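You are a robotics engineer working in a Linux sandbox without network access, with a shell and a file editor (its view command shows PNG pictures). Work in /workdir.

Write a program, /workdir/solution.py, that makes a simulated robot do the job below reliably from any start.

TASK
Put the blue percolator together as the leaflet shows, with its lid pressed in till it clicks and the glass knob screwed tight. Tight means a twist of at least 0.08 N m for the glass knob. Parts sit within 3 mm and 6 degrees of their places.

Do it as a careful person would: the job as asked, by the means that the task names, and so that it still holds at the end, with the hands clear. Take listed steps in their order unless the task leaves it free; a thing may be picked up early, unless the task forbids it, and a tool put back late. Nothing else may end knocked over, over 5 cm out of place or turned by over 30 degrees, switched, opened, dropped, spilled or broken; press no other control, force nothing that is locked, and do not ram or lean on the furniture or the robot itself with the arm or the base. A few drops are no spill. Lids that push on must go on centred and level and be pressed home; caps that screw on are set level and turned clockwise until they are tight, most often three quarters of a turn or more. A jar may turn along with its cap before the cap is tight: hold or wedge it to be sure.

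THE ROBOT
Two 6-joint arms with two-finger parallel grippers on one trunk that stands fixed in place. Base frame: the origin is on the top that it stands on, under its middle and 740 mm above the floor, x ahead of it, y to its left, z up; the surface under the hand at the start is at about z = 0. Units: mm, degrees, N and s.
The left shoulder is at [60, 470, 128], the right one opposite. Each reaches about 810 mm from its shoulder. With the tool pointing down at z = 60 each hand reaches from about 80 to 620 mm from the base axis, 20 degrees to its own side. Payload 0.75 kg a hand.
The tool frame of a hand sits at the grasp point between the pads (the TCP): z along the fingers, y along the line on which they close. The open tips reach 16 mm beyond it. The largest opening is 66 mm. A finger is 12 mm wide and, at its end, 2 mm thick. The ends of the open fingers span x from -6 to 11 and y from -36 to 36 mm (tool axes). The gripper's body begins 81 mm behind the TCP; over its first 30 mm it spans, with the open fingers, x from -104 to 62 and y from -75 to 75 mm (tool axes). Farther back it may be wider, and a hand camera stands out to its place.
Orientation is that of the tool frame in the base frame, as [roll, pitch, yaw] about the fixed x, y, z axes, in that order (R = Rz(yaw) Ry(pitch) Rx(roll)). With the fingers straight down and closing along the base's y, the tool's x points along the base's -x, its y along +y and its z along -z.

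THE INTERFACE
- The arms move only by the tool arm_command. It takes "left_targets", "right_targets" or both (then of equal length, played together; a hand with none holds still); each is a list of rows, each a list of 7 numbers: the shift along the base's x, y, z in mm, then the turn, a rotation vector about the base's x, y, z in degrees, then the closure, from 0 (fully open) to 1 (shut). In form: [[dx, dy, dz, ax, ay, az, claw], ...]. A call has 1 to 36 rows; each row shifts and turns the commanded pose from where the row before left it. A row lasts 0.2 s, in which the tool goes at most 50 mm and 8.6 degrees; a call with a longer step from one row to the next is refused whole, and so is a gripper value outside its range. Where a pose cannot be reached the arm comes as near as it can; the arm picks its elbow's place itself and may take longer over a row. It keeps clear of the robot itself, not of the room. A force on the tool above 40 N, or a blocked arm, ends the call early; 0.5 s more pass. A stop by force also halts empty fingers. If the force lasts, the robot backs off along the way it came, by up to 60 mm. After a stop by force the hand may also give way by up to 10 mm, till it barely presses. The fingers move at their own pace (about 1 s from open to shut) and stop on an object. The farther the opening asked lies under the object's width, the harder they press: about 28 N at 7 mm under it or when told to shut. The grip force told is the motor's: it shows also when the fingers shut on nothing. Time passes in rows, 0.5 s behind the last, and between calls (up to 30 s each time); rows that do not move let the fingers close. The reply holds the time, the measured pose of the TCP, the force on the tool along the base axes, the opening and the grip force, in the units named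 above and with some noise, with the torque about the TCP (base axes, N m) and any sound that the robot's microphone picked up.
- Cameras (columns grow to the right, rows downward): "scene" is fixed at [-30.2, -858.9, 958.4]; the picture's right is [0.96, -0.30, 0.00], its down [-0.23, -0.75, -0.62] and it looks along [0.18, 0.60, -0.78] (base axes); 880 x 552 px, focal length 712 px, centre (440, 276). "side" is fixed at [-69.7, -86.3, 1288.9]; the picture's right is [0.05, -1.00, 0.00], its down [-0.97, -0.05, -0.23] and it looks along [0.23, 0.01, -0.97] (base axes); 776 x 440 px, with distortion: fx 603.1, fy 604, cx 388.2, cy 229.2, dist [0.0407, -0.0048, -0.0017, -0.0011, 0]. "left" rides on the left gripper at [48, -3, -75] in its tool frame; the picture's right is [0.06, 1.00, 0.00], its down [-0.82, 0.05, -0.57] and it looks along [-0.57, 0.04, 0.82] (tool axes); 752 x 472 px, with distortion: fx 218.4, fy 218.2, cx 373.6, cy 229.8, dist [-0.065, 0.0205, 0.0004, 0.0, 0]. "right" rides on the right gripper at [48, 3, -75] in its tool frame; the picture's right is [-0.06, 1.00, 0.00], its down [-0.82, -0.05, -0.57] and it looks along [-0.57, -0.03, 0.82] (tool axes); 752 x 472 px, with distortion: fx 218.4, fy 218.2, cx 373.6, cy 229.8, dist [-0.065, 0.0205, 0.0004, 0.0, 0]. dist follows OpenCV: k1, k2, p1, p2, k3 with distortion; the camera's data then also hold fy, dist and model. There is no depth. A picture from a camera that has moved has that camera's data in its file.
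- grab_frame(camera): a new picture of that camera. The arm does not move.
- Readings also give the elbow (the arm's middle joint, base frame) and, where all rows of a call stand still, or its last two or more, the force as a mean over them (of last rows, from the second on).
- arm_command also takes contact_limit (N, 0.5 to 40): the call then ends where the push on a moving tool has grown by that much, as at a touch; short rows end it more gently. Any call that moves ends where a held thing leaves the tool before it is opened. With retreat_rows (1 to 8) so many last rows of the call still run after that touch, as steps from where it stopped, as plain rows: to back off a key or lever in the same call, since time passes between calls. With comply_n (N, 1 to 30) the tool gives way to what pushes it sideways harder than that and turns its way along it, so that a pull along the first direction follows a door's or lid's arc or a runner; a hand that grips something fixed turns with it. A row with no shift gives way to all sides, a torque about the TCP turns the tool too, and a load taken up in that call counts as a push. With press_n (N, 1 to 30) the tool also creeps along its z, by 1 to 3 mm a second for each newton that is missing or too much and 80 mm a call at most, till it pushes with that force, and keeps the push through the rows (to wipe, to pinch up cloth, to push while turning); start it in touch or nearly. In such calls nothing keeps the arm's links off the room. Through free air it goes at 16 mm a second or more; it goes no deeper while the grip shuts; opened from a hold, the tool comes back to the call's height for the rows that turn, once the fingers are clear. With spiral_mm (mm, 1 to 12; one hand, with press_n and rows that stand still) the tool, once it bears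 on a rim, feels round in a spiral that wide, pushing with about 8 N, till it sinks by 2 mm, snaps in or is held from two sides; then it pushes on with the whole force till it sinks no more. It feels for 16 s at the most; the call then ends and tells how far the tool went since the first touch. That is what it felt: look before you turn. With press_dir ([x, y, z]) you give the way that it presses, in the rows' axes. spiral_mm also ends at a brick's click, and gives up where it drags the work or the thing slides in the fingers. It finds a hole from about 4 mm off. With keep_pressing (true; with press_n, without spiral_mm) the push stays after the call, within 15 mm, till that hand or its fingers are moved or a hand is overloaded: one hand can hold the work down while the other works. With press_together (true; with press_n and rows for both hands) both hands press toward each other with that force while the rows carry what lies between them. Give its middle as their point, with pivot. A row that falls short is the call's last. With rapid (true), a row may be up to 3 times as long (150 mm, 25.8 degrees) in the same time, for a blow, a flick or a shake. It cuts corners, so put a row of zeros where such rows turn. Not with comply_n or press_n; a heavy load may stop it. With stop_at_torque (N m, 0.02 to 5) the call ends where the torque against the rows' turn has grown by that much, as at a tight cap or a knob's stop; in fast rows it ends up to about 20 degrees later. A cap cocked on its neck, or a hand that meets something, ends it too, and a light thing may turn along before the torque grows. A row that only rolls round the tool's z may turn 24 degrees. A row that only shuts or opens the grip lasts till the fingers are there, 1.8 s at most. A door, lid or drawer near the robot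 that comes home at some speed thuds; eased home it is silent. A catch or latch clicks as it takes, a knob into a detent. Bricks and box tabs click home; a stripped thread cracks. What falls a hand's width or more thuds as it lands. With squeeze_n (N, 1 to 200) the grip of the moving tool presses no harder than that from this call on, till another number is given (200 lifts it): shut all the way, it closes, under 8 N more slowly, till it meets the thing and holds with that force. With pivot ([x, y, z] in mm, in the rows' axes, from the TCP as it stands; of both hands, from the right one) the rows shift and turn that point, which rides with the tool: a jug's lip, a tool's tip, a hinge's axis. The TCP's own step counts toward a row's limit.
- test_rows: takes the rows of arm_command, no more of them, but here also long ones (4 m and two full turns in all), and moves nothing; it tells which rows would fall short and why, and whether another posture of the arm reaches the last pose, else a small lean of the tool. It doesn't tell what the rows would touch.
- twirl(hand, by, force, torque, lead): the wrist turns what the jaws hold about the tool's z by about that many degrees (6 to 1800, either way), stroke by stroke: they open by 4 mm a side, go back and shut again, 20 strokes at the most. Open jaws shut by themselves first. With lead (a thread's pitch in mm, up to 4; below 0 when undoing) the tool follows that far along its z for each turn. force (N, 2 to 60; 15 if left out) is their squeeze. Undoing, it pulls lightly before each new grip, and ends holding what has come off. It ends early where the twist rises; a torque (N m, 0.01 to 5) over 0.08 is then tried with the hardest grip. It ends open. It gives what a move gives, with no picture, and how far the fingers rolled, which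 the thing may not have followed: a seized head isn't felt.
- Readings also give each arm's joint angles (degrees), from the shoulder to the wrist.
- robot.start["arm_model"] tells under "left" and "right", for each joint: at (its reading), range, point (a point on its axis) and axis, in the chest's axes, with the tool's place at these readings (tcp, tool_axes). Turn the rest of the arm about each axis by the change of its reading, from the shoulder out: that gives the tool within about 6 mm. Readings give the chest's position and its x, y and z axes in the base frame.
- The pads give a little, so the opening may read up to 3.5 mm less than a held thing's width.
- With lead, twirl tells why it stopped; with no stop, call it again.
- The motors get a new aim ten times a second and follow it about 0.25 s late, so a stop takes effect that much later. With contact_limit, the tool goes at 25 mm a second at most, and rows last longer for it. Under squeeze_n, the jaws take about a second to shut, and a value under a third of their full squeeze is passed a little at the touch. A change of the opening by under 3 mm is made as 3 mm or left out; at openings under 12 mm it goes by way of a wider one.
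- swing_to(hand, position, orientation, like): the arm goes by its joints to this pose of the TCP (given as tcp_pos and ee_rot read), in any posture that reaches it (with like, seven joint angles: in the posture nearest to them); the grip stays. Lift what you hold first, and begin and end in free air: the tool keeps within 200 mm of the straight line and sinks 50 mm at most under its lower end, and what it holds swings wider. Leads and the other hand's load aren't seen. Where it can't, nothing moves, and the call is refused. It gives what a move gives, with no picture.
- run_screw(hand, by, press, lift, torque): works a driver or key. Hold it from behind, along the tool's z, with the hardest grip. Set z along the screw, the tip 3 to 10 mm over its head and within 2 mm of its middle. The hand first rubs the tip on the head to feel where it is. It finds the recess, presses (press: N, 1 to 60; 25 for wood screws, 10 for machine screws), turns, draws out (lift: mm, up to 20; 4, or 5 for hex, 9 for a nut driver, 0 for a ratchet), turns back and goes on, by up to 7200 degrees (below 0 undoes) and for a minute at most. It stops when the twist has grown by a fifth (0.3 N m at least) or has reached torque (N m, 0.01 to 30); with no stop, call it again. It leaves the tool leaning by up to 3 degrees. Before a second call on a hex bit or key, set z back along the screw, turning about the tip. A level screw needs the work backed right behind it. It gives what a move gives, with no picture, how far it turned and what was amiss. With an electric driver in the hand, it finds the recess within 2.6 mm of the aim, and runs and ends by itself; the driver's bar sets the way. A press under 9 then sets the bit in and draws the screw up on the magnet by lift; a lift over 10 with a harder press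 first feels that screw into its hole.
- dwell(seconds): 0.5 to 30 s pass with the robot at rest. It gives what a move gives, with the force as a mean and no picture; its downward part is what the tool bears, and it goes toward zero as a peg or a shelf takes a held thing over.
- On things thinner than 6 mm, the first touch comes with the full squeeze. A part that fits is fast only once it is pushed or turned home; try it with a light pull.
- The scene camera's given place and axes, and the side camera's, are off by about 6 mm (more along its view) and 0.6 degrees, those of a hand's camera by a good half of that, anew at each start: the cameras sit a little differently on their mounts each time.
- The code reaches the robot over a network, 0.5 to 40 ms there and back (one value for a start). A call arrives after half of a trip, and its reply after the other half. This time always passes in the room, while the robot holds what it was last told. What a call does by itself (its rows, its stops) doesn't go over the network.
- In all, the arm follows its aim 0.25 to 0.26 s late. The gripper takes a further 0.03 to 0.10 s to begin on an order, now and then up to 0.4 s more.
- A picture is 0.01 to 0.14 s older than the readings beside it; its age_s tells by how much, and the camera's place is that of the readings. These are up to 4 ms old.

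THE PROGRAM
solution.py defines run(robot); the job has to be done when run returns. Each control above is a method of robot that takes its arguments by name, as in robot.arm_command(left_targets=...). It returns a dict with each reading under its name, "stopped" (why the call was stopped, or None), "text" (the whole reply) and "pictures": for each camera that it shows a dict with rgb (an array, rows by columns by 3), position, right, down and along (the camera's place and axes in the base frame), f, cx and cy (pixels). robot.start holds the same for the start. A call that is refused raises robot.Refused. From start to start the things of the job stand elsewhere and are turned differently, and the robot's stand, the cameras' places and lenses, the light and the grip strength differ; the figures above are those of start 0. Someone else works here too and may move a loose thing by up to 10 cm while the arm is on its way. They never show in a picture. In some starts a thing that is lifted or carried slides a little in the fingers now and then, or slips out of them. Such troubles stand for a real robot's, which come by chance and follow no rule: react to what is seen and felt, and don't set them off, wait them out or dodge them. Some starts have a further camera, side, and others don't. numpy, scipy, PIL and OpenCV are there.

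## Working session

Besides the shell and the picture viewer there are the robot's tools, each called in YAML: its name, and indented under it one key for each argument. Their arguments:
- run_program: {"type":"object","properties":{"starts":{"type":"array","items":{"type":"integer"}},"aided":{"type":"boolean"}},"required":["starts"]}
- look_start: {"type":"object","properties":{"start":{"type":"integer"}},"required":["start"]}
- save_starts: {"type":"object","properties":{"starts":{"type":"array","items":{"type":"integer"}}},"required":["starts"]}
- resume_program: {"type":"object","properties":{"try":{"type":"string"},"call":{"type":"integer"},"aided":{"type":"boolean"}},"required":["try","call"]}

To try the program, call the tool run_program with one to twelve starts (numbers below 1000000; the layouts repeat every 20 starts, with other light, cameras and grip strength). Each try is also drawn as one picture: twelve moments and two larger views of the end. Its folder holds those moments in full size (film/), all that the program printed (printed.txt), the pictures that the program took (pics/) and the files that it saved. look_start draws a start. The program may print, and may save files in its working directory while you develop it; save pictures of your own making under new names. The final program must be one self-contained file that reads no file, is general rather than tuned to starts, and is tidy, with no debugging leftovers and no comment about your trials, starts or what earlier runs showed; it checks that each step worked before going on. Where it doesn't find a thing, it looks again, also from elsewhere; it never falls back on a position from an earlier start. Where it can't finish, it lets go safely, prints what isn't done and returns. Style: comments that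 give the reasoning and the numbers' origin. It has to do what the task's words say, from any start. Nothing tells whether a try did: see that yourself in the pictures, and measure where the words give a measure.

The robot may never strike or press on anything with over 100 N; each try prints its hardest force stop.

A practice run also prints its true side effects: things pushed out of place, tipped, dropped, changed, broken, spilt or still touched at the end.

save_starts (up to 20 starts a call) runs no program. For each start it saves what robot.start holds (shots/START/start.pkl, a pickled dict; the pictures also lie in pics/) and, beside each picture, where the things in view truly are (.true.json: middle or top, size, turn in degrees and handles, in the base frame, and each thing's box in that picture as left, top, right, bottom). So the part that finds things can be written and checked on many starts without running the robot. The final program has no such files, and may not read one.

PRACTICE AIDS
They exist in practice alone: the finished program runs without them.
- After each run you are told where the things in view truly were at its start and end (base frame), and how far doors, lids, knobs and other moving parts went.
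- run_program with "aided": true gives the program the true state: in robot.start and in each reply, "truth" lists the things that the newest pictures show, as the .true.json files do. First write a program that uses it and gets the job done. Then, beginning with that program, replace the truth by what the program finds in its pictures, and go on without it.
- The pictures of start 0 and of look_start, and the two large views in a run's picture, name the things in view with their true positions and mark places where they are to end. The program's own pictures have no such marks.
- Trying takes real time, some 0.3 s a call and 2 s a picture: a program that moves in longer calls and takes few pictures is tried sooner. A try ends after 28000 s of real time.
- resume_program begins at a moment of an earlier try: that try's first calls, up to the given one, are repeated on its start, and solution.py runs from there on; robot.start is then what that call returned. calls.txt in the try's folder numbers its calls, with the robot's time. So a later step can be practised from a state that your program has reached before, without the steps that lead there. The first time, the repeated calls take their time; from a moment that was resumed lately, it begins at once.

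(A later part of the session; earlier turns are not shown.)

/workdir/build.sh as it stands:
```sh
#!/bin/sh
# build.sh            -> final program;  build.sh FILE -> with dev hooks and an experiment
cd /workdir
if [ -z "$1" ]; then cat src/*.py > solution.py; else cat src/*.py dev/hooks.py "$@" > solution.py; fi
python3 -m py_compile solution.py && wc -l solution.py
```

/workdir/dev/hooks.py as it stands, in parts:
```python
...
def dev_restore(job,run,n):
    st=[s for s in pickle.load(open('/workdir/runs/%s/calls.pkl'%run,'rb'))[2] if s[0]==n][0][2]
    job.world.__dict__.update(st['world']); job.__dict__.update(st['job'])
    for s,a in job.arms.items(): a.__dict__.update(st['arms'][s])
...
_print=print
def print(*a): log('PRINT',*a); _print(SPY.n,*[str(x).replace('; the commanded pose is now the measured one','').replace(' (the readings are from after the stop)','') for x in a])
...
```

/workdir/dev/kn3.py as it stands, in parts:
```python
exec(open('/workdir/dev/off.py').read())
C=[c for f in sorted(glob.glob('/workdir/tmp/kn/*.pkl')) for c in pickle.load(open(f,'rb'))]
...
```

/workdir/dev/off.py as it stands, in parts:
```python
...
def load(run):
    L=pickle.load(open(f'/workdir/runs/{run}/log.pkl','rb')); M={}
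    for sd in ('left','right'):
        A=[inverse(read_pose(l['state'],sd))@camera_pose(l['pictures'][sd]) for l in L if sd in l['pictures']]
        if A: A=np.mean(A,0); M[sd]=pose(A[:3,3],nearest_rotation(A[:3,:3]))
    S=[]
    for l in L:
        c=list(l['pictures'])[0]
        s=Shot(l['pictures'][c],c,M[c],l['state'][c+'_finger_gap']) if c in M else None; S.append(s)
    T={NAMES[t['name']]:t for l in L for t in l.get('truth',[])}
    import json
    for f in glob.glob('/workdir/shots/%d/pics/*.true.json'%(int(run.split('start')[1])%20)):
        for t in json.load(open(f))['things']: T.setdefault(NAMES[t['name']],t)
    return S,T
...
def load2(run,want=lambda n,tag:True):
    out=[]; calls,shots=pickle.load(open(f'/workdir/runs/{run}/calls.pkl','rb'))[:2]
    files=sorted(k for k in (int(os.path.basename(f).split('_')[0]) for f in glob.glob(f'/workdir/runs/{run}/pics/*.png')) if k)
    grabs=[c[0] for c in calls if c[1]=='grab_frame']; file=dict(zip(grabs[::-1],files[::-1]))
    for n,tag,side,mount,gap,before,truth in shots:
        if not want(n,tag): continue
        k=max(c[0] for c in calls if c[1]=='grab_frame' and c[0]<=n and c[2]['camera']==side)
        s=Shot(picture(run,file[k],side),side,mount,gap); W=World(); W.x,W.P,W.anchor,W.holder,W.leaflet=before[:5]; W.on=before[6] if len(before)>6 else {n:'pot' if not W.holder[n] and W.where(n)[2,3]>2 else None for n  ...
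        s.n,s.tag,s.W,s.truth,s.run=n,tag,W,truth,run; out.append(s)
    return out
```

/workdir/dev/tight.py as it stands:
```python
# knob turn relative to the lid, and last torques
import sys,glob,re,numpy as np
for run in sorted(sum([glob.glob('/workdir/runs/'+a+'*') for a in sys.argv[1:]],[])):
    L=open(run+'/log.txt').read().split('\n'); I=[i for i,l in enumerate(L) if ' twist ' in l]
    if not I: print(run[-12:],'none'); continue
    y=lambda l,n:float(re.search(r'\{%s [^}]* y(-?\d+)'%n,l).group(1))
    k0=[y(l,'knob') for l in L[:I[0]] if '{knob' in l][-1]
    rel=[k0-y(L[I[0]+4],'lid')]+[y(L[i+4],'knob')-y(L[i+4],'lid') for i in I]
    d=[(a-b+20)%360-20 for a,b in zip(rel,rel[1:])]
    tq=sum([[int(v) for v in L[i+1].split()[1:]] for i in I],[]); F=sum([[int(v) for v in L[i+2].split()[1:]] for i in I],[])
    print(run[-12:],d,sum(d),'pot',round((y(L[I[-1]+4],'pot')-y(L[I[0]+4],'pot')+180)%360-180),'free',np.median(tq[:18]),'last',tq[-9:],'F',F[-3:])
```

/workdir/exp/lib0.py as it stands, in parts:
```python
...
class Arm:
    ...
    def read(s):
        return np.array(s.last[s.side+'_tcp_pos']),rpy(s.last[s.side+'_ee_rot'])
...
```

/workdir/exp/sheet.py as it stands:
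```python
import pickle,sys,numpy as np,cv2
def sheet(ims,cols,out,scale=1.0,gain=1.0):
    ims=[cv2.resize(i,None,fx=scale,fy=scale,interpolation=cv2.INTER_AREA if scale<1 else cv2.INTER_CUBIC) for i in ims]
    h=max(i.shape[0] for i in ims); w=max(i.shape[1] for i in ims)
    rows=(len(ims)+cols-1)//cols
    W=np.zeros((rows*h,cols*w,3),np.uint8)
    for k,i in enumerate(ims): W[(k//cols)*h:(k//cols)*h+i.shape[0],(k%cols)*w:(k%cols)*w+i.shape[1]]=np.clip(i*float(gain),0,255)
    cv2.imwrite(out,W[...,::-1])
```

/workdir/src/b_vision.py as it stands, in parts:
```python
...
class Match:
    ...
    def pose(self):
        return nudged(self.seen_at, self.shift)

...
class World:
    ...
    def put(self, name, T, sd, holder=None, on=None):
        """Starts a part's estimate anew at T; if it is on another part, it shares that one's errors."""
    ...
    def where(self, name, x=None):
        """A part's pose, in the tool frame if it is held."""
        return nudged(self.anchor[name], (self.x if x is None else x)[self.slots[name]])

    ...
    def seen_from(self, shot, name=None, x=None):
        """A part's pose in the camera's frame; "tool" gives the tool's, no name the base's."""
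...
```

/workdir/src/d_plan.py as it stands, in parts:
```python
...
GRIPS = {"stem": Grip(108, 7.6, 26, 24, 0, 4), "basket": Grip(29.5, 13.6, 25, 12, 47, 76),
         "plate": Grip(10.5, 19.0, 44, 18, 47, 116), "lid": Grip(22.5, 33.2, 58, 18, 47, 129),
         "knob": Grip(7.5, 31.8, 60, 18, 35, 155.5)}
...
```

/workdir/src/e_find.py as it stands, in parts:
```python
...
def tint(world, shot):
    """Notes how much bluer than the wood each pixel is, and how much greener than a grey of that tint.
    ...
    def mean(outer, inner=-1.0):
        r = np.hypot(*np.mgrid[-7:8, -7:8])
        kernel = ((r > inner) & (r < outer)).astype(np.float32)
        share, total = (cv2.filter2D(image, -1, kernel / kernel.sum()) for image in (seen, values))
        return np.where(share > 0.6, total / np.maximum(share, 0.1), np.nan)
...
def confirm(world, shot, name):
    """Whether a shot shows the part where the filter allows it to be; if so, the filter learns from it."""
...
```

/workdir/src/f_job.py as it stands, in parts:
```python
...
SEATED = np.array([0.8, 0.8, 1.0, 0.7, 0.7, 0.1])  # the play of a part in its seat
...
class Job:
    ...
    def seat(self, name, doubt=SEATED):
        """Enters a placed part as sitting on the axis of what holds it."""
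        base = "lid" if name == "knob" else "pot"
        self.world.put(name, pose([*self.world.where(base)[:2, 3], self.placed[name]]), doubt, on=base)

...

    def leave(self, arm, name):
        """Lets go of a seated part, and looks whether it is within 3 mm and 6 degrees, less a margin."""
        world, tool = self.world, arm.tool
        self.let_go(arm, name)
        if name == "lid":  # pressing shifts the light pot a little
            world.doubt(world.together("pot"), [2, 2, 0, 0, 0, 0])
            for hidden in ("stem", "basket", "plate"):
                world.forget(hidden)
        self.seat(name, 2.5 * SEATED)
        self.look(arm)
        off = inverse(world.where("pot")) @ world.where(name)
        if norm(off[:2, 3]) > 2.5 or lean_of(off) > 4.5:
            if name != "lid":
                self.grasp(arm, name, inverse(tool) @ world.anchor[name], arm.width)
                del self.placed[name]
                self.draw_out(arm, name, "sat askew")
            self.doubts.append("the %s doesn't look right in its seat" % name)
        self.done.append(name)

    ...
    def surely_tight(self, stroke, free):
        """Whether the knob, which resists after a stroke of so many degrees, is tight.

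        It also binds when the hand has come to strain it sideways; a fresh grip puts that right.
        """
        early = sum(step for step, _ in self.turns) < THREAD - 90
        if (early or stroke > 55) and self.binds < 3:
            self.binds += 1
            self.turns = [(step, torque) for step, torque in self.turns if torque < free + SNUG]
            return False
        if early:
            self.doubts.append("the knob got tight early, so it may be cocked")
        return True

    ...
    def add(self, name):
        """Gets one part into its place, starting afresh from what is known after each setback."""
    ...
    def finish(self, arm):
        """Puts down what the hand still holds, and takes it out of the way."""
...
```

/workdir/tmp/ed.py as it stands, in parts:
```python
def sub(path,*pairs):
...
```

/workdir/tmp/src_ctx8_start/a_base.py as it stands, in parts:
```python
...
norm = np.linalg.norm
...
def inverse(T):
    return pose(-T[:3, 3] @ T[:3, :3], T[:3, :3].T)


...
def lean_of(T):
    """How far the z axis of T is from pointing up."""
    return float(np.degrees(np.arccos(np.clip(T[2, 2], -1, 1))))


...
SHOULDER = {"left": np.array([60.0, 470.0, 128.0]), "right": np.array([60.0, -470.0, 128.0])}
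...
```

```bash
cd /workdir && cat > tmp/ask.py <<'EOF'
exec(open('/workdir/dev/off.py').read())
import copy
def look(W,shot):
    tint(W,shot)
    far={n:norm(W.seen_from(shot,n)[:3,3]) for n in W.anchor if not W.holder[n]}
    return [n for n in sorted(far,key=far.get) if far[n]<550 and confirm(W,shot,n)]
def one(run):
    out=[]
    for s in load2(run,lambda n,t:t=='leave'):
        W=s.W; name=[n for n in GRIPS if n in W.anchor and W.on[n]][-1]; r=[]
        if W.holder[name]: continue
        for k in range(2):
            if k: W.put(name,pose([*W.where('pot')[:2,3],GRIPS[name].seat]),2.5*SEATED,on='pot')
            seen=look(W,s); off=inverse(W.where('pot'))@W.where(name)
            r+=[name in seen,norm(off[:2,3]),lean_of(off),off[2,3]-GRIPS[name].seat]
        out.append((run,s.n,name,r))
    return out
from multiprocessing import Pool
runs=[os.path.basename(r) for a in sys.argv[1:] for r in sorted(glob.glob('/workdir/runs/'+a+'*')) if os.path.exists(r+'/calls.pkl') and glob.glob(r+'/pics/*.png')]
R=sum(Pool(os.cpu_count()).map(one,runs),[])
for name in GRIPS:
    A=np.array([r[3] for r in R if r[2]==name],float)
    if len(A): print(name,len(A),'mean',A.mean(0),'max',abs(A).max(0))
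for r in R:
    if max(r[3][1],r[3][5])>1.9 or max(r[3][2],r[3][6])>3: print(r[:3],np.array(r[3],float))
EOF
time python3 tmp/ask.py 051 045 041 034
```

```text
stem 48 mean [1.   0.67 0.37 1.44 1.   0.66 0.37 1.29] max [1.   1.27 1.13 4.49 1.   1.35 1.18 3.78]
basket 48 mean [1.   0.55 0.35 0.02 1.   0.55 0.35 0.02] max [1.   1.43 1.67 0.75 1.   1.44 1.66 0.7 ]
plate 50 mean [ 1.    0.63  1.16 -0.28  1.    0.61  1.09 -0.21] max [1.   1.61 4.81 3.46 1.   1.24 2.03 1.1 ]
lid 48 mean [1.   0.59 0.68 0.18 1.   0.41 0.68 0.17] max [1.   1.8  1.37 1.3  1.   1.19 1.37 1.16]
('051_start259', 286, 'plate') [ 1.    1.61  4.81 -3.46  1.    0.59  1.14 -1.1 ]
('051_start259', 307, 'plate') [ 1.    0.73  3.03 -2.49  1.    0.41  2.03 -1.  ]
real	0m37.424s
user	1m11.136s
sys	0m1.185s
```

```bash
cd /workdir && cat > tmp/e.py <<'EOF'
exec(open('tmp/ed.py').read())
sub('src/f_job.py',
'''    def leave(self, arm, name):
        """Lets go of a seated part, and looks whether it is within 3 mm and 6 degrees, less a margin."""
''',
'''    def sits_right(self, arm, name):
        """Whether a look shows a placed part within 3 mm and 6 degrees of its seat, less a margin."""
        self.seat(name, 2.5 * SEATED)
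        self.look(arm)
        off = inverse(self.world.where("pot")) @ self.world.where(name)
        return norm(off[:2, 3]) < 2.5 and lean_of(off) < 4.5

    def leave(self, arm, name):
        """Lets go of a seated part; if two looks then show it askew, takes it out again."""
''',
'''        self.seat(name, 2.5 * SEATED)
        self.look(arm)
        off = inverse(world.where("pot")) @ world.where(name)
        if norm(off[:2, 3]) > 2.5 or lean_of(off) > 4.5:
''',
'''        if not any(self.sits_right(arm, name) for _ in range(2)):
''')
EOF
python3 tmp/e.py
cat > exp/e19.py <<'EOF'

# go on from a saved screw state
def which(robot):
    import glob
    S=robot.r.start
    for d in sorted(glob.glob('/workdir/runs/0[345]*/calls.pkl'))[::-1]:
        C,_,ST=pickle.load(open(d,'rb'))
        for n,name,st in ST:
            if name=='screw' and n>20:
                r=[c for c in C if c[0]==n][0][3]
                if 'right_tcp_pos' in r and all(norm(np.array(r[s+'_tcp_pos'])-S[s+'_tcp_pos'])<.8 for s in SHOULDER): return d.split('/')[-2],n
def _run(robot):
    run,n=which(robot); job=Job(robot); dev_restore(job,run,n)
    job.add('knob'); _print(job.done,job.doubts,job.binds)
    for arm in job.arms.values(): job.finish(arm)
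EOF
./build.sh exp/e19.py
```

```text
2227 solution.py
```

resume_program:
  try: "051_start262"
  call: 424
  aided: true

```text
start 262: the program ran to its end; ended at 560 s after 134 calls; force stops 0; side effects: none; picture: runs/052_start262/film.png
truly, at the start (base frame, mm): percolator pot middle [243.0, 73.0, 68.0], turned -130.0 degrees; pump stem middle [323.0, 421.0, 68.0], turned -153.0 degrees; percolator basket middle [135.0, 313.0, 23.0], turned -32.0 degrees; spreader plate middle [335.0, 255.0, 9.0], turned -148.0 degrees; percolator lid middle [218.0, -280.0, 14.0], turned -125.0 degrees; glass knob middle [321.0, -417.0, 15.0], turned 124.0 degrees
truly, at the end (base frame, mm): percolator pot middle [231.0, 68.0, 68.0], turned -133.0 degrees; pump stem middle [233.0, 68.0, 72.0], turned 151.0 degrees; percolator basket middle [233.0, 68.0, 98.0], turned -35.0 degrees; spreader plate middle [233.0, 68.0, 125.0], turned 173.0 degrees; percolator lid middle [232.0, 69.0, 143.0], turned 14.0 degrees; glass knob middle [232.0, 69.0, 165.0], turned 69.0 degrees; leaflet middle [490.0, -453.0, 133.0], turned -93.0 degrees
['stem', 'basket', 'plate', 'lid', 'knob'] [] 0
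calls 134 t 559.6 real 286
```

```bash
cd /workdir && cut -c1-200 runs/052_start262/log.txt
```

```text
   3 add knob
   3 screw
  15   twist False 
        tq 2 7 3 4 2 5 -3 7 18 15 17 12 
        Fz 5 2 3 2 3 2 4 3 2 2 2 2 
        z  176.8 176.9 177.1 177.1 177.1 177.1 177.0 176.9 176.6 176.6 176.6 176.6 gap 32.3
  16     {knob [242.0, 71.0] t0 y50 z154.0} {lid [242.0, 71.0] t0 y13 z129.0} {pot [241.0, 70.0] t0 y-134 z0.0}
  20 screw
  25   look lid 0.82/93/s1 
  29   approach 4 calls [-0.2 -0.4 -0.4] drag 3.3
  32   lower True 3 calls [-0.2 -0.8  0. ] F 2.9 drag 2.9
  34   lower True 2 calls [-0.1 -0.5 -0.4] F 2.3 drag 2.7
  36   look lid 0.87/76/s0 
  42   lower False 5 calls [  0.    0.3 -10.5] F 12.1 drag 2.7
  60   twist False 
        tq 1 -5 -2 -4 -4 3 2 3 0 3 2 1 5 2 1 0 0 -4 6 6 2 5 7 
        Fz 5 6 9 10 12 8 5 4 6 8 8 7 7 9 9 10 11 10 12 12 12 9 9 
        z  188.0 188.1 188.0 188.0 187.9 187.8 187.5 187.5 187.3 187.3 186.9 186.8 186.6 186.5 186.3 185.9 185.7 185.5 185.4 185.5 184.8 184.8 184.4 gap 31.4
  61     {knob [235.0, 68.0] t0 y148 z151.0} {lid [235.0, 69.0] t0 y15 z129.0} {pot [233.0, 68.0] t0 y-132 z0.0}
  64 screw
  69   look lid 0.72/115/s9 
  72   approach 3 calls [ 0.2  0.1 -0.9] drag 3.5
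  76   lower True 4 calls [ 0.7 -0.9  1.1] F 2.8 drag 3.3
  78   lower True 2 calls [ 0.2 -0.8  0.5] F 1.5 drag 3.1
  80   look lid 0.90/75/s1 
  87   lower False 6 calls [-0.3  0.6 -6.9] F 12.4 drag 3.1
  92   twist False 
        tq -1 -3 1 -3 -2 -1 -2 2 0 1 1 
        Fz 2 6 7 10 11 12 13 7 8 11 10 
        z  184.9 184.9 184.8 184.7 184.6 184.5 184.4 184.3 184.3 184.5 184.0 gap 31.7
  93     {knob [234.0, 69.0] t0 y108 z151.0} {lid [234.0, 69.0] t0 y15 z129.0} {pot [233.0, 68.0] t0 y-132 z0.0}
  97 screw
 102   look lid 0.85/87/s0 
 105   approach 3 calls [-0.1 -0.2 -1.1] drag 3.9
 109   lower True 4 calls [-0.2 -0.4 -0.7] F 3.2 drag 3.5
 112   lower True 3 calls [ 0.2 -0.8  0.7] F 3.5 drag 3.5
 114   look lid 0.89/73/s1 
 120   lower False 5 calls [-0.2  0.4 -5.6] F 13.5 drag 3.5
 128   twist True 
        tq -1 -2 -1 2 0 -2 3 8 7 16 17 16 15 
        Fz 2 7 11 12 14 14 7 11 12 12 12 12 13 
        z  183.7 183.5 183.4 183.3 183.2 183.2 183.2 183.0 182.9 182.7 182.9 182.9 182.8 gap 31.7
 129     {knob [232.0, 69.0] t0 y69 z150.0} {lid [232.0, 69.0] t0 y14 z129.0} {pot [231.0, 68.0] t0 y-133 z0.0}
```

```bash
cd /workdir && cat > tmp/e.py <<'EOF'
exec(open('tmp/ed.py').read())
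sub('src/f_job.py',
'''It also binds when the hand has come to strain it sideways; a fresh grip puts that right.''',
'''It also binds when the fingertips bear on its socket or strain it sideways; a fresh grip puts that right.''')
EOF
python3 tmp/e.py
cat > exp/e20.py <<'EOF'
_tw2=Job.twist
def tw3(self,*a):
    global TIGHT
    TIGHT=.13 if self.turns else .08
    return _tw2(self,*a)
Job.twist=tw3
EOF
./build.sh exp/e19.py exp/e20.py
```

```text
2233 solution.py
```

resume_program:
  try: "051_start262"
  call: 424
  aided: true

```text
start 262: the program ran to its end; ended at 556 s after 131 calls; force stops 0; side effects: none; picture: runs/053_start262/film.png
truly, at the start (base frame, mm): percolator pot middle [243.0, 73.0, 68.0], turned -130.0 degrees; pump stem middle [323.0, 421.0, 68.0], turned -153.0 degrees; percolator basket middle [135.0, 313.0, 23.0], turned -32.0 degrees; spreader plate middle [335.0, 255.0, 9.0], turned -148.0 degrees; percolator lid middle [218.0, -280.0, 14.0], turned -125.0 degrees; glass knob middle [321.0, -417.0, 15.0], turned 124.0 degrees
truly, at the end (base frame, mm): percolator pot middle [225.0, 67.0, 68.0], turned -140.0 degrees; pump stem middle [227.0, 68.0, 72.0], turned 145.0 degrees; spreader plate middle [226.0, 67.0, 125.0], turned 166.0 degrees; percolator lid middle [226.0, 68.0, 143.0], turned 6.0 degrees; glass knob middle [226.0, 68.0, 165.0], turned 86.0 degrees; leaflet middle [490.0, -453.0, 133.0], turned -93.0 degrees
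['stem', 'basket', 'plate', 'lid', 'knob'] [] 1
calls 131 t 556.0 real 322
```

```bash
cd /workdir && grep -A4 " twist " runs/053_start262/log.txt | cut -c1-200; python3 dev/tight.py 051 045
```

```text
  11   twist False 
        tq 4 8 12 9 17 15 12 9 
        Fz 4 3 3 3 2 2 4 3 
        z  176.9 177.1 177.0 177.0 177.1 177.1 177.1 177.1 gap 32.3
  12     {knob [240.0, 71.0] t0 y81 z154.0} {lid [240.0, 71.0] t0 y13 z129.0} {pot [239.0, 69.0] t0 y-134 z0.0}
--
  58   twist False 
        tq 0 -1 -1 -1 -1 -1 8 5 -1 2 7 3 3 0 4 4 3 4 -3 6 -2 4 2 3 2 4 
        Fz 5 5 7 8 11 12 5 5 5 6 7 8 9 8 8 10 8 11 12 9 14 12 10 12 13 12 
        z  189.4 189.3 189.2 189.2 189.1 189.1 189.1 189.0 189.0 188.6 188.2 188.3 187.9 188.1 188.0 188.0 187.6 187.2 187.1 186.8 186.8 186.3 186.5 186.6 186.6 186.6 gap 31.4
  59     {knob [236.0, 70.0] t1 y142 z151.0} {lid [237.0, 70.0] t1 y14 z129.0} {pot [237.0, 70.0] t1 y-134 z-1.0}
--
  95   twist False 
        tq 0 1 1 0 6 0 -1 1 -2 5 13 16 15 18 16 
        Fz 5 7 6 8 10 11 13 14 13 10 12 13 12 12 12 
        z  187.4 187.3 187.0 186.9 186.8 186.8 186.7 186.6 186.3 186.3 186.2 186.1 186.1 186.1 186.1 gap 31.0
  96     {knob [226.0, 69.0] t0 y101 z150.0} {lid [226.0, 69.0] t0 y13 z129.0} {pot [225.0, 67.0] t0 y-134 z0.0}
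--
 125   twist True 
        tq -3 3 3 6 7 5 4 14 27 
        Fz 8 9 11 12 13 13 16 17 12 
        z  186.1 186.0 185.9 185.9 185.8 185.8 185.7 185.6 185.6 gap 30.4
 126     {knob [226.0, 68.0] t0 y86 z150.0} {lid [226.0, 68.0] t0 y6 z129.0} {pot [225.0, 67.0] t0 y-140 z0.0}
045_start207 [91.0, 245.0, 25.0] 361.0 pot -3 free 3.5 last [0, 1, 8, 14, 17, 13, 15, 17, 36] F [9, 10, 12]
045_start208 [89.0, 239.0, 31.0] 359.0 pot -1 free 4.0 last [15, 18, 17, 17, 11, 23, 16, 22, 18] F [15, 16, 15]
045_start227 [90.0, 239.0, 30.0] 359.0 pot -6 free 1.5 last [2, 0, -2, -2, 8, 7, 16, 16, 36] F [11, 13, 15]
045_start239 [92.0, 240.0, 30.0] 362.0 pot -7 free 1.0 last [-6, -3, 5, 14, 15, 18, 15, 15, 40] F [13, 13, 12]
045_start241 [90.0, 236.0, 34.0] 360.0 pot -2 free 2.0 last [19, 16, 13, 9, 18, 16, 15, 15, 35] F [10, 11, 11]
045_start248 [90.0, 239.0, 37.0] 366.0 pot -2 free 4.5 last [9, 5, 1, 0, 4, 8, 13, 16, 30] F [17, 16, 15]
045_start249 [90.0, 239.0, 32.0] 361.0 pot -6 free 2.5 last [0, 5, 9, 11, 17, 16, 15, 13, 43] F [9, 9, 14]
045_start250 [90.0, 238.0, 31.0] 359.0 pot -4 free 0.5 last [15, 18, 14, 12, 22, 15, 12, 8, 30] F [14, 14, 13]
045_start251 [90.0, 240.0, 29.0] 359.0 pot -5 free 3.0 last [-2, 5, 6, 15, 18, 14, 16, 15, 42] F [17, 16, 13]
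045_start252 [90.0, 240.0, 23.0] 353.0 pot 0 free 3.0 last [5, -2, -1, 6, 9, 19, 17, 19, 18] F [14, 13, 13]
045_start253 [91.0, 238.0, 33.0] 362.0 pot -4 free 1.0 last [-8, 4, 6, 14, 16, 12, 14, 12, 32] F [14, 15, 18]
045_start302 [90.0, 244.0, 26.0] 360.0 pot -1 free 1.0 last [-1, -1, -4, -2, -5, 9, 12, 13, 37] F [14, 11, 13]
051_start254 [89.0, 240.0, 23.0] 352.0 pot -1 free 3.0 last [4, -4, -4, 5, 13, 17, 17, 16, 17] F [16, 15, 16]
051_start255 [90.0, 239.0, 30.0] 359.0 pot 0 free 2.0 last [-1, -3, 4, 10, 12, 17, 15, 14, 14] F [15, 15, 15]
051_start256 [90.0, 239.0, 32.0] 361.0 pot -5 free 2.0 last [-1, 6, 9, 16, 12, 16, 14, 12, 38] F [13, 15, 11]
051_start257 [92.0, 238.0, 32.0] 362.0 pot -3 free -1.5 last [-3, -2, -4, 3, 2, 8, 9, 18, 32] F [10, 12, 14]
051_start258 [89.0, 150.0, 82.0, 38.0] 359.0 pot -1 free 0.5 last [8, 15, 14, 17, 12, 20, 13, 17, 15] F [15, 13, 14]
051_start259 [89.0, 242.0, 29.0] 360.0 pot -1 free 2.0 last [2, -3, -5, 8, 14, 12, 17, 14, 26] F [11, 12, 11]
051_start260 [89.0, 240.0, 29.0] 358.0 pot -4 free 3.5 last [17, 14, 15, 13, 20, 16, 17, 14, 41] F [12, 12, 15]
051_start261 [90.0, 236.0, 35.0] 361.0 pot 0 free 1.0 last [2, 4, 15, 12, 19, 14, 17, 11, 24] F [8, 10, 10]
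051_start262 [68.0] 68.0 pot 0 free 13.0 last [3, 13, 9, 4, 4, 18, 21, 16, 18] F [3, 3, 2]
051_start263 [89.0, 239.0, 32.0] 360.0 pot -1 free 2.5 last [17, 12, 15, 17, 17, 16, 16, 15, 43] F [12, 12, 16]
051_start264 [91.0, 239.0, 31.0] 361.0 pot -5 free 1.5 last [3, 14, 9, 15, 11, 17, 11, 10, 35] F [17, 16, 12]
051_start265 [90.0, 223.0, 39.0, 8.0] 360.0 pot -4 free 2.0 last [2, 13, 17, 15, 11, 0, -1, 14, 38] F [15, 16, 13]
```

```bash
cd /workdir && ./build.sh && awk 'length>115' solution.py; cp solution.py tmp/final_v4.py; grep -n -i "start[0-9 ]*[0-9]\|trial\|debug\|TODO" solution.py | head
```

```text
2101 solution.py
```

run_program:
  starts: [400,401,402,403,404,405,406,407,408,409,410,411]

```text
start 400: the program ran to its end; ended at 580 s after 573 calls; force stops 0; side effects: none; picture: runs/054_start400/film.png
truly, at the start (base frame, mm): percolator pot middle [270.0, -100.0, 68.0], turned 17.0 degrees; pump stem middle [85.0, -50.0, 68.0], turned 91.0 degrees; percolator basket middle [4.0, 141.0, 23.0], turned -179.0 degrees; spreader plate middle [118.0, 247.0, 9.0], turned -97.0 degrees; percolator lid middle [179.0, -320.0, 14.0], turned 18.0 degrees; glass knob middle [232.0, -505.0, 15.0], turned 30.0 degrees; leaflet middle [453.0, -439.0, 133.0], turned -71.0 degrees
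truly, at the end (base frame, mm): percolator pot middle [269.0, -98.0, 68.0], turned 11.0 degrees; pump stem middle [268.0, -98.0, 72.0], turned 60.0 degrees; percolator basket middle [268.0, -98.0, 98.0], turned 77.0 degrees; spreader plate middle [268.0, -98.0, 125.0], turned -127.0 degrees; percolator lid middle [267.0, -98.0, 143.0], turned 20.0 degrees; glass knob middle [267.0, -98.0, 165.0], turned -114.0 degrees; leaflet middle [453.0, -439.0, 133.0], turned -71.0 degrees
Setback: the basket isn't where it was.
The percolator is put together.

start 401: the program ran to its end; ended at 522 s after 521 calls; force stops 0; side effects: none; picture: runs/054_start401/film.png
truly, at the start (base frame, mm): percolator pot middle [218.0, 18.0, 68.0], turned -13.0 degrees; pump stem middle [310.0, 141.0, 68.0], turned 179.0 degrees; percolator basket middle [-4.0, 146.0, 23.0], turned 174.0 degrees; spreader plate middle [431.0, 187.0, 9.0], turned 47.0 degrees; percolator lid middle [47.0, -140.0, 14.0], turned -171.0 degrees; glass knob middle [191.0, -487.0, 15.0], turned 156.0 degrees; leaflet middle [398.0, -383.0, 133.0], turned -91.0 degrees
truly, at the end (base frame, mm): percolator pot middle [214.0, 11.0, 68.0], turned -10.0 degrees; pump stem middle [212.0, 11.0, 72.0], turned 162.0 degrees; percolator basket middle [212.0, 10.0, 98.0], turned -151.0 degrees; spreader plate middle [211.0, 11.0, 125.0], turned 13.0 degrees; percolator lid middle [212.0, 11.0, 143.0], turned 63.0 degrees; glass knob middle [212.0, 11.0, 165.0], turned 29.0 degrees; leaflet middle [398.0, -383.0, 133.0], turned -91.0 degrees
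Setback: the plate isn't where it was.
The percolator is put together.

start 402: the program ran to its end; ended at 851 s after 812 calls; force stops 0; side effects: none; picture: runs/054_start402/film.png
truly, at the start (base frame, mm): percolator pot middle [243.0, 73.0, 68.0], turned -130.0 degrees; pump stem middle [323.0, 421.0, 68.0], turned -153.0 degrees; percolator basket middle [135.0, 313.0, 23.0], turned -32.0 degrees; spreader plate middle [335.0, 255.0, 9.0], turned -148.0 degrees; percolator lid middle [218.0, -280.0, 14.0], turned -125.0 degrees; glass knob middle [321.0, -417.0, 15.0], turned 124.0 degrees; leaflet middle [490.0, -453.0, 133.0], turned -93.0 degrees
truly, at the end (base frame, mm): percolator pot middle [242.0, 72.0, 68.0], turned -134.0 degrees; pump stem middle [244.0, 72.0, 72.0], turned 152.0 degrees; percolator basket middle [244.0, 72.0, 98.0], turned -35.0 degrees; spreader plate middle [243.0, 72.0, 125.0], turned -178.0 degrees; percolator lid middle [243.0, 73.0, 143.0], turned 129.0 degrees; glass knob middle [243.0, 73.0, 165.0], turned -117.0 degrees; leaflet middle [490.0, -453.0, 133.0], turned -93.0 degrees
Setback: the lid isn't where it was.
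Setback: the right arm stopped: stopped in row 3 (right hand): the held thing left the tool; the commanded pose is now the measured one.
Setback: the right arm stopped: stopped in row 12 (right hand): the held thing left the tool; the commanded pose is now the measured one.
Setback: the fingers met something above the knob.
The percolator is put together.

start 403: the program ran to its end; ended at 492 s after 498 calls; force stops 0; side effects: none; picture: runs/054_start403/film.png
truly, at the start (base frame, mm): percolator pot middle [257.0, 195.0, 68.0], turned 82.0 degrees; pump stem middle [147.0, -22.0, 68.0], turned -53.0 degrees; percolator basket middle [33.0, 180.0, 23.0], turned 169.0 degrees; spreader plate middle [-84.0, 251.0, 9.0], turned -83.0 degrees; percolator lid middle [217.0, -137.0, 14.0], turned 98.0 degrees; glass knob middle [86.0, -115.0, 15.0], turned 124.0 degrees; leaflet middle [469.0, -252.0, 133.0], turned -80.0 degrees
truly, at the end (base frame, mm): percolator pot middle [256.0, 194.0, 68.0], turned 80.0 degrees; pump stem middle [256.0, 192.0, 72.0], turned -30.0 degrees; percolator basket middle [256.0, 192.0, 98.0], turned -153.0 degrees; spreader plate middle [256.0, 192.0, 125.0], turned -19.0 degrees; percolator lid middle [255.0, 193.0, 143.0], turned 114.0 degrees; glass knob middle [255.0, 193.0, 165.0], turned -47.0 degrees; leaflet middle [469.0, -252.0, 133.0], turned -80.0 degrees
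The percolator is put together.

start 404: the program ran to its end; ended at 595 s after 599 calls; force stops 0; side effects: none; picture: runs/054_start404/film.png
truly, at the start (base frame, mm): percolator pot middle [205.0, -159.0, 68.0], turned 16.0 degrees; pump stem middle [375.0, -122.0, 68.0], turned 6.0 degrees; percolator basket middle [285.0, 358.0, 23.0], turned -92.0 degrees; spreader plate middle [491.0, 231.0, 9.0], turned -21.0 degrees; percolator lid middle [332.0, -397.0, 14.0], turned 104.0 degrees; glass knob middle [200.0, -427.0, 15.0], turned 48.0 degrees; leaflet middle [596.0, -386.0, 133.0], turned -101.0 degrees
truly, at the end (base frame, mm): percolator pot middle [207.0, -157.0, 68.0], turned 10.0 degrees; pump stem middle [206.0, -158.0, 72.0], turned 17.0 degrees; percolator basket middle [206.0, -158.0, 98.0], turned -156.0 degrees; spreader plate middle [206.0, -158.0, 125.0], turned -59.0 degrees; percolator lid middle [206.0, -158.0, 143.0], turned 135.0 degrees; glass knob middle [206.0, -158.0, 165.0], turned -120.0 degrees; leaflet middle [596.0, -386.0, 133.0], turned -101.0 degrees
The percolator is put together.

start 405: the program ran to its end; ended at 789 s after 740 calls; force stops 0; side effects: none; picture: runs/054_start405/film.png
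truly, at the start (base frame, mm): percolator pot middle [217.0, -224.0, 68.0], turned -23.0 degrees; pump stem middle [210.0, -53.0, 68.0], turned 167.0 degrees; percolator basket middle [117.0, 188.0, 23.0], turned -128.0 degrees; spreader plate middle [470.0, 175.0, 9.0], turned -34.0 degrees; percolator lid middle [357.0, -665.0, 14.0], turned -24.0 degrees; glass knob middle [324.0, -439.0, 15.0], turned -7.0 degrees; leaflet middle [613.0, -342.0, 133.0], turned -101.0 degrees
truly, at the end (base frame, mm): percolator pot middle [217.0, -223.0, 68.0], turned -28.0 degrees; pump stem middle [216.0, -221.0, 72.0], turned 152.0 degrees; percolator basket middle [216.0, -222.0, 98.0], turned -123.0 degrees; spreader plate middle [216.0, -221.0, 125.0], turned -58.0 degrees; percolator lid middle [215.0, -222.0, 143.0], turned 64.0 degrees; glass knob middle [215.0, -222.0, 165.0], turned -175.0 degrees; leaflet middle [613.0, -342.0, 133.0], turned -101.0 degrees
Setback: the basket isn't where it was.
Setback: the right arm stopped: stopped in row 3 (right hand): the held thing left the tool; the commanded pose is now the measured one.
Setback: the plate has left the fingers.
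Setback: the right arm stopped: stopped in row 3 (right hand): the held thing left the tool; the commanded pose is now the measured one.
The percolator is put together.

start 406: the program ran to its end; ended at 578 s after 570 calls; force stops 0; side effects: none; picture: runs/054_start406/film.png
truly, at the start (base frame, mm): percolator pot middle [281.0, -113.0, 68.0], turned -101.0 degrees; pump stem middle [144.0, 78.0, 68.0], turned 38.0 degrees; percolator basket middle [325.0, 86.0, 23.0], turned -67.0 degrees; spreader plate middle [88.0, 252.0, 9.0], turned -134.0 degrees; percolator lid middle [284.0, -434.0, 14.0], turned 124.0 degrees; glass knob middle [261.0, -276.0, 15.0], turned 177.0 degrees; leaflet middle [505.0, -477.0, 133.0], turned -105.0 degrees
truly, at the end (base frame, mm): percolator pot middle [284.0, -113.0, 68.0], turned -106.0 degrees; pump stem middle [285.0, -111.0, 72.0], turned 8.0 degrees; percolator basket middle [285.0, -110.0, 98.0], turned -148.0 degrees; spreader plate middle [285.0, -110.0, 125.0], turned -159.0 degrees; percolator lid middle [284.0, -111.0, 143.0], turned 164.0 degrees; glass knob middle [284.0, -111.0, 165.0], turned 108.0 degrees; leaflet middle [505.0, -477.0, 133.0], turned -105.0 degrees
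The percolator is put together.

start 407: the program ran to its end; ended at 528 s after 537 calls; force stops 0; side effects: none; picture: runs/054_start407/film.png
truly, at the start (base frame, mm): percolator pot middle [237.0, -69.0, 68.0], turned 171.0 degrees; pump stem middle [285.0, 125.0, 68.0], turned -57.0 degrees; percolator basket middle [274.0, 253.0, 23.0], turned 164.0 degrees; spreader plate middle [294.0, 385.0, 9.0], turned -90.0 degrees; percolator lid middle [280.0, -218.0, 14.0], turned 105.0 degrees; glass knob middle [414.0, -372.0, 15.0], turned 98.0 degrees; leaflet middle [684.0, -300.0, 133.0], turned -81.0 degrees
truly, at the end (base frame, mm): percolator pot middle [238.0, -69.0, 68.0], turned 169.0 degrees; pump stem middle [239.0, -70.0, 72.0], turned -100.0 degrees; percolator basket middle [239.0, -69.0, 98.0], turned 0.0 degrees; spreader plate middle [239.0, -69.0, 125.0], turned 79.0 degrees; percolator lid middle [239.0, -69.0, 143.0], turned 149.0 degrees; glass knob middle [239.0, -69.0, 165.0], turned -60.0 degrees
The percolator is put together.

start 408: the program ran to its end; ended at 656 s after 658 calls; force stops 0; side effects: none; picture: runs/054_start408/film.png
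truly, at the start (base frame, mm): percolator pot middle [223.0, -169.0, 68.0], turned -24.0 degrees; pump stem middle [337.0, 134.0, 68.0], turned 83.0 degrees; percolator basket middle [242.0, 144.0, 23.0], turned -80.0 degrees; spreader plate middle [372.0, 302.0, 9.0], turned 55.0 degrees; percolator lid middle [361.0, -354.0, 14.0], turned 100.0 degrees; glass knob middle [234.0, -498.0, 15.0], turned 166.0 degrees; leaflet middle [608.0, -424.0, 133.0], turned -86.0 degrees
truly, at the end (base frame, mm): percolator pot middle [223.0, -167.0, 68.0], turned -38.0 degrees; pump stem middle [222.0, -166.0, 72.0], turned 40.0 degrees; percolator basket middle [223.0, -165.0, 98.0], turned -117.0 degrees; spreader plate middle [223.0, -165.0, 125.0], turned -8.0 degrees; percolator lid middle [222.0, -166.0, 143.0], turned 123.0 degrees; glass knob middle [222.0, -166.0, 165.0], turned 11.0 degrees; leaflet middle [608.0, -424.0, 133.0], turned -86.0 degrees
The percolator is put together.

start 409: the program ran to its end; ended at 599 s after 590 calls; force stops 0; side effects: none; picture: runs/054_start409/film.png
truly, at the start (base frame, mm): percolator pot middle [317.0, -129.0, 68.0], turned -90.0 degrees; pump stem middle [212.0, 162.0, 68.0], turned -179.0 degrees; percolator basket middle [39.0, 110.0, 23.0], turned 40.0 degrees; spreader plate middle [336.0, 328.0, 9.0], turned -34.0 degrees; percolator lid middle [126.0, -183.0, 14.0], turned 138.0 degrees; glass knob middle [333.0, -544.0, 15.0], turned -39.0 degrees; leaflet middle [562.0, -371.0, 133.0], turned -86.0 degrees
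truly, at the end (base frame, mm): percolator pot middle [319.0, -124.0, 68.0], turned -93.0 degrees; pump stem middle [318.0, -123.0, 72.0], turned 150.0 degrees; percolator basket middle [318.0, -123.0, 98.0], turned -49.0 degrees; spreader plate middle [318.0, -123.0, 125.0], turned -116.0 degrees; percolator lid middle [319.0, -122.0, 143.0], turned 110.0 degrees; glass knob middle [319.0, -122.0, 165.0], turned 176.0 degrees; leaflet middle [562.0, -371.0, 133.0], turned -86.0 degrees
Setback: the plate isn't where it was.
Setback: the knob didn't seem to rest on its thread.
The percolator is put together.

start 410: the program ran to its end; ended at 522 s after 512 calls; force stops 0; side effects: none; picture: runs/054_start410/film.png
truly, at the start (base frame, mm): percolator pot middle [257.0, -58.0, 68.0], turned 174.0 degrees; pump stem middle [61.0, -92.0, 68.0], turned 41.0 degrees; percolator basket middle [170.0, 154.0, 23.0], turned -31.0 degrees; spreader plate middle [281.0, 164.0, 9.0], turned -145.0 degrees; percolator lid middle [39.0, -307.0, 14.0], turned 55.0 degrees; glass knob middle [200.0, -516.0, 15.0], turned 136.0 degrees; leaflet middle [413.0, -463.0, 133.0], turned -99.0 degrees
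truly, at the end (base frame, mm): percolator pot middle [255.0, -59.0, 68.0], turned 166.0 degrees; pump stem middle [257.0, -60.0, 72.0], turned 19.0 degrees; percolator basket middle [257.0, -60.0, 98.0], turned -175.0 degrees; spreader plate middle [257.0, -60.0, 125.0], turned -47.0 degrees; percolator lid middle [257.0, -59.0, 143.0], turned 9.0 degrees; glass knob middle [257.0, -59.0, 165.0], turned 13.0 degrees; leaflet middle [413.0, -463.0, 133.0], turned -99.0 degrees
Setback: the left arm stopped: out of reach.
The percolator is put together.

start 411: the program ran to its end; ended at 703 s after 698 calls; force stops 0; side effects: none; picture: runs/054_start411/film.png
truly, at the start (base frame, mm): percolator pot middle [174.0, -129.0, 68.0], turned 20.0 degrees; pump stem middle [188.0, 73.0, 68.0], turned -150.0 degrees; percolator basket middle [74.0, 205.0, 23.0], turned -119.0 degrees; spreader plate middle [215.0, 330.0, 9.0], turned 139.0 degrees; percolator lid middle [226.0, -317.0, 14.0], turned -3.0 degrees; glass knob middle [106.0, -318.0, 15.0], turned 36.0 degrees; leaflet middle [458.0, -364.0, 133.0], turned -85.0 degrees
truly, at the end (base frame, mm): percolator pot middle [175.0, -132.0, 68.0], turned 19.0 degrees; pump stem middle [173.0, -132.0, 72.0], turned -155.0 degrees; percolator basket middle [173.0, -132.0, 98.0], turned -112.0 degrees; spreader plate middle [173.0, -132.0, 125.0], turned 125.0 degrees; percolator lid middle [174.0, -133.0, 143.0], turned 147.0 degrees; glass knob middle [174.0, -133.0, 165.0], turned -180.0 degrees; leaflet middle [458.0, -364.0, 133.0], turned -85.0 degrees
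Setback: the plate isn't where it was.
Setback: the right arm stopped: stopped in row 9 (right hand): the held thing left the tool; the commanded pose is now the measured one.
Setback: the right arm stopped: out of reach.
The percolator is put together.
```

View /workdir/runs/054_start402/film.png

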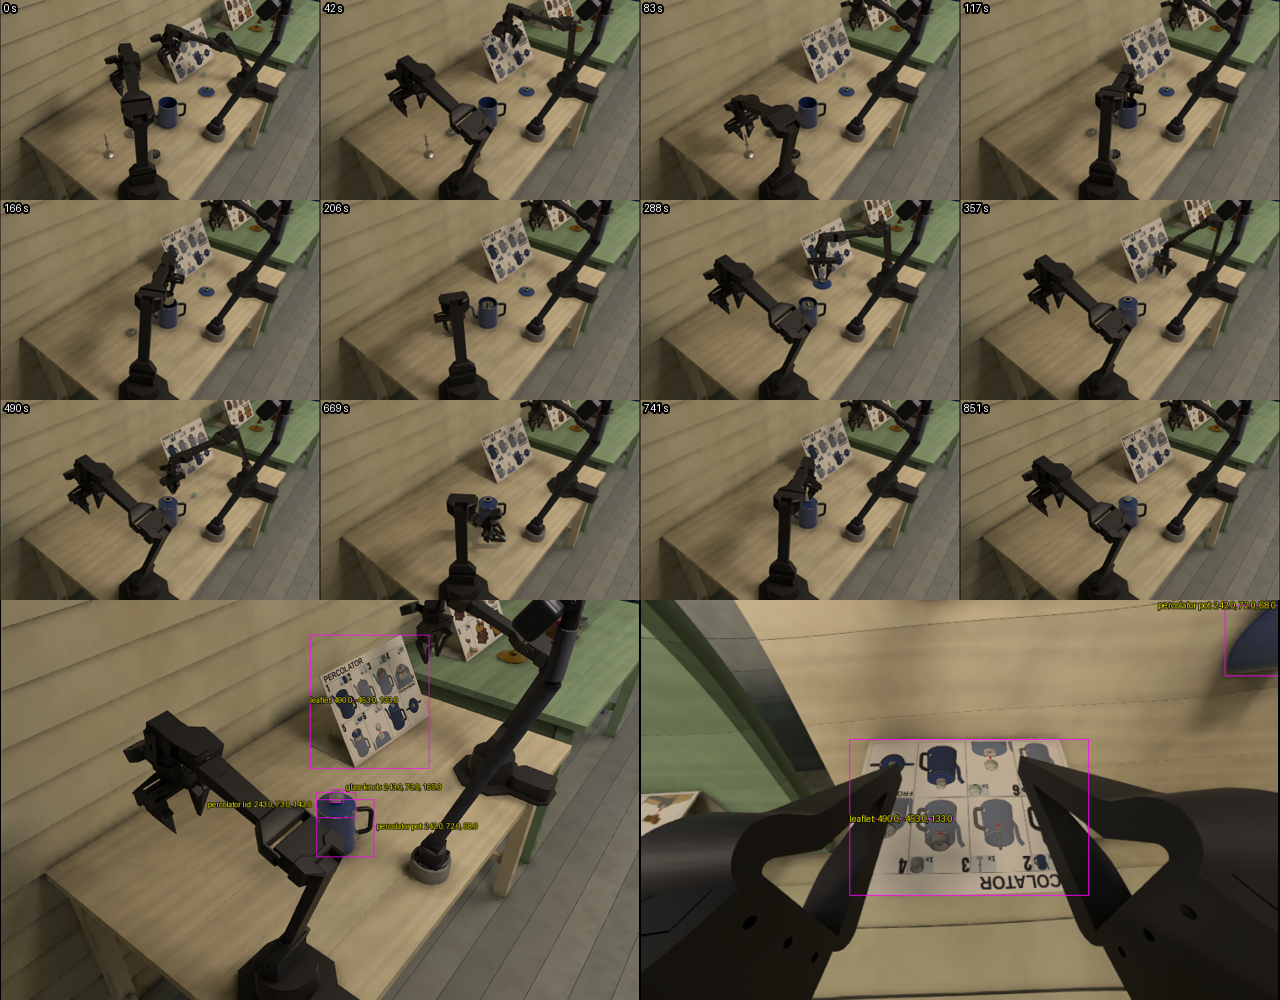

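```bash
cd /workdir; ls runs/054_start402 runs/054_start402/film; for s in 410 411; do grep -n -i "reach" runs/054_start$s/calls.txt | cut -c1-300; done
```

```text
runs/054_start402:
calls.txt
film
film.png
pics
printed.txt
solution.py

runs/054_start402/film:
00_0s.png
01_42s.png
02_83s.png
03_117s.png
04_166s.png
05_206s.png
06_288s.png
07_357s.png
08_490s.png
09_669s.png
10_741s.png
11_851s.png
```

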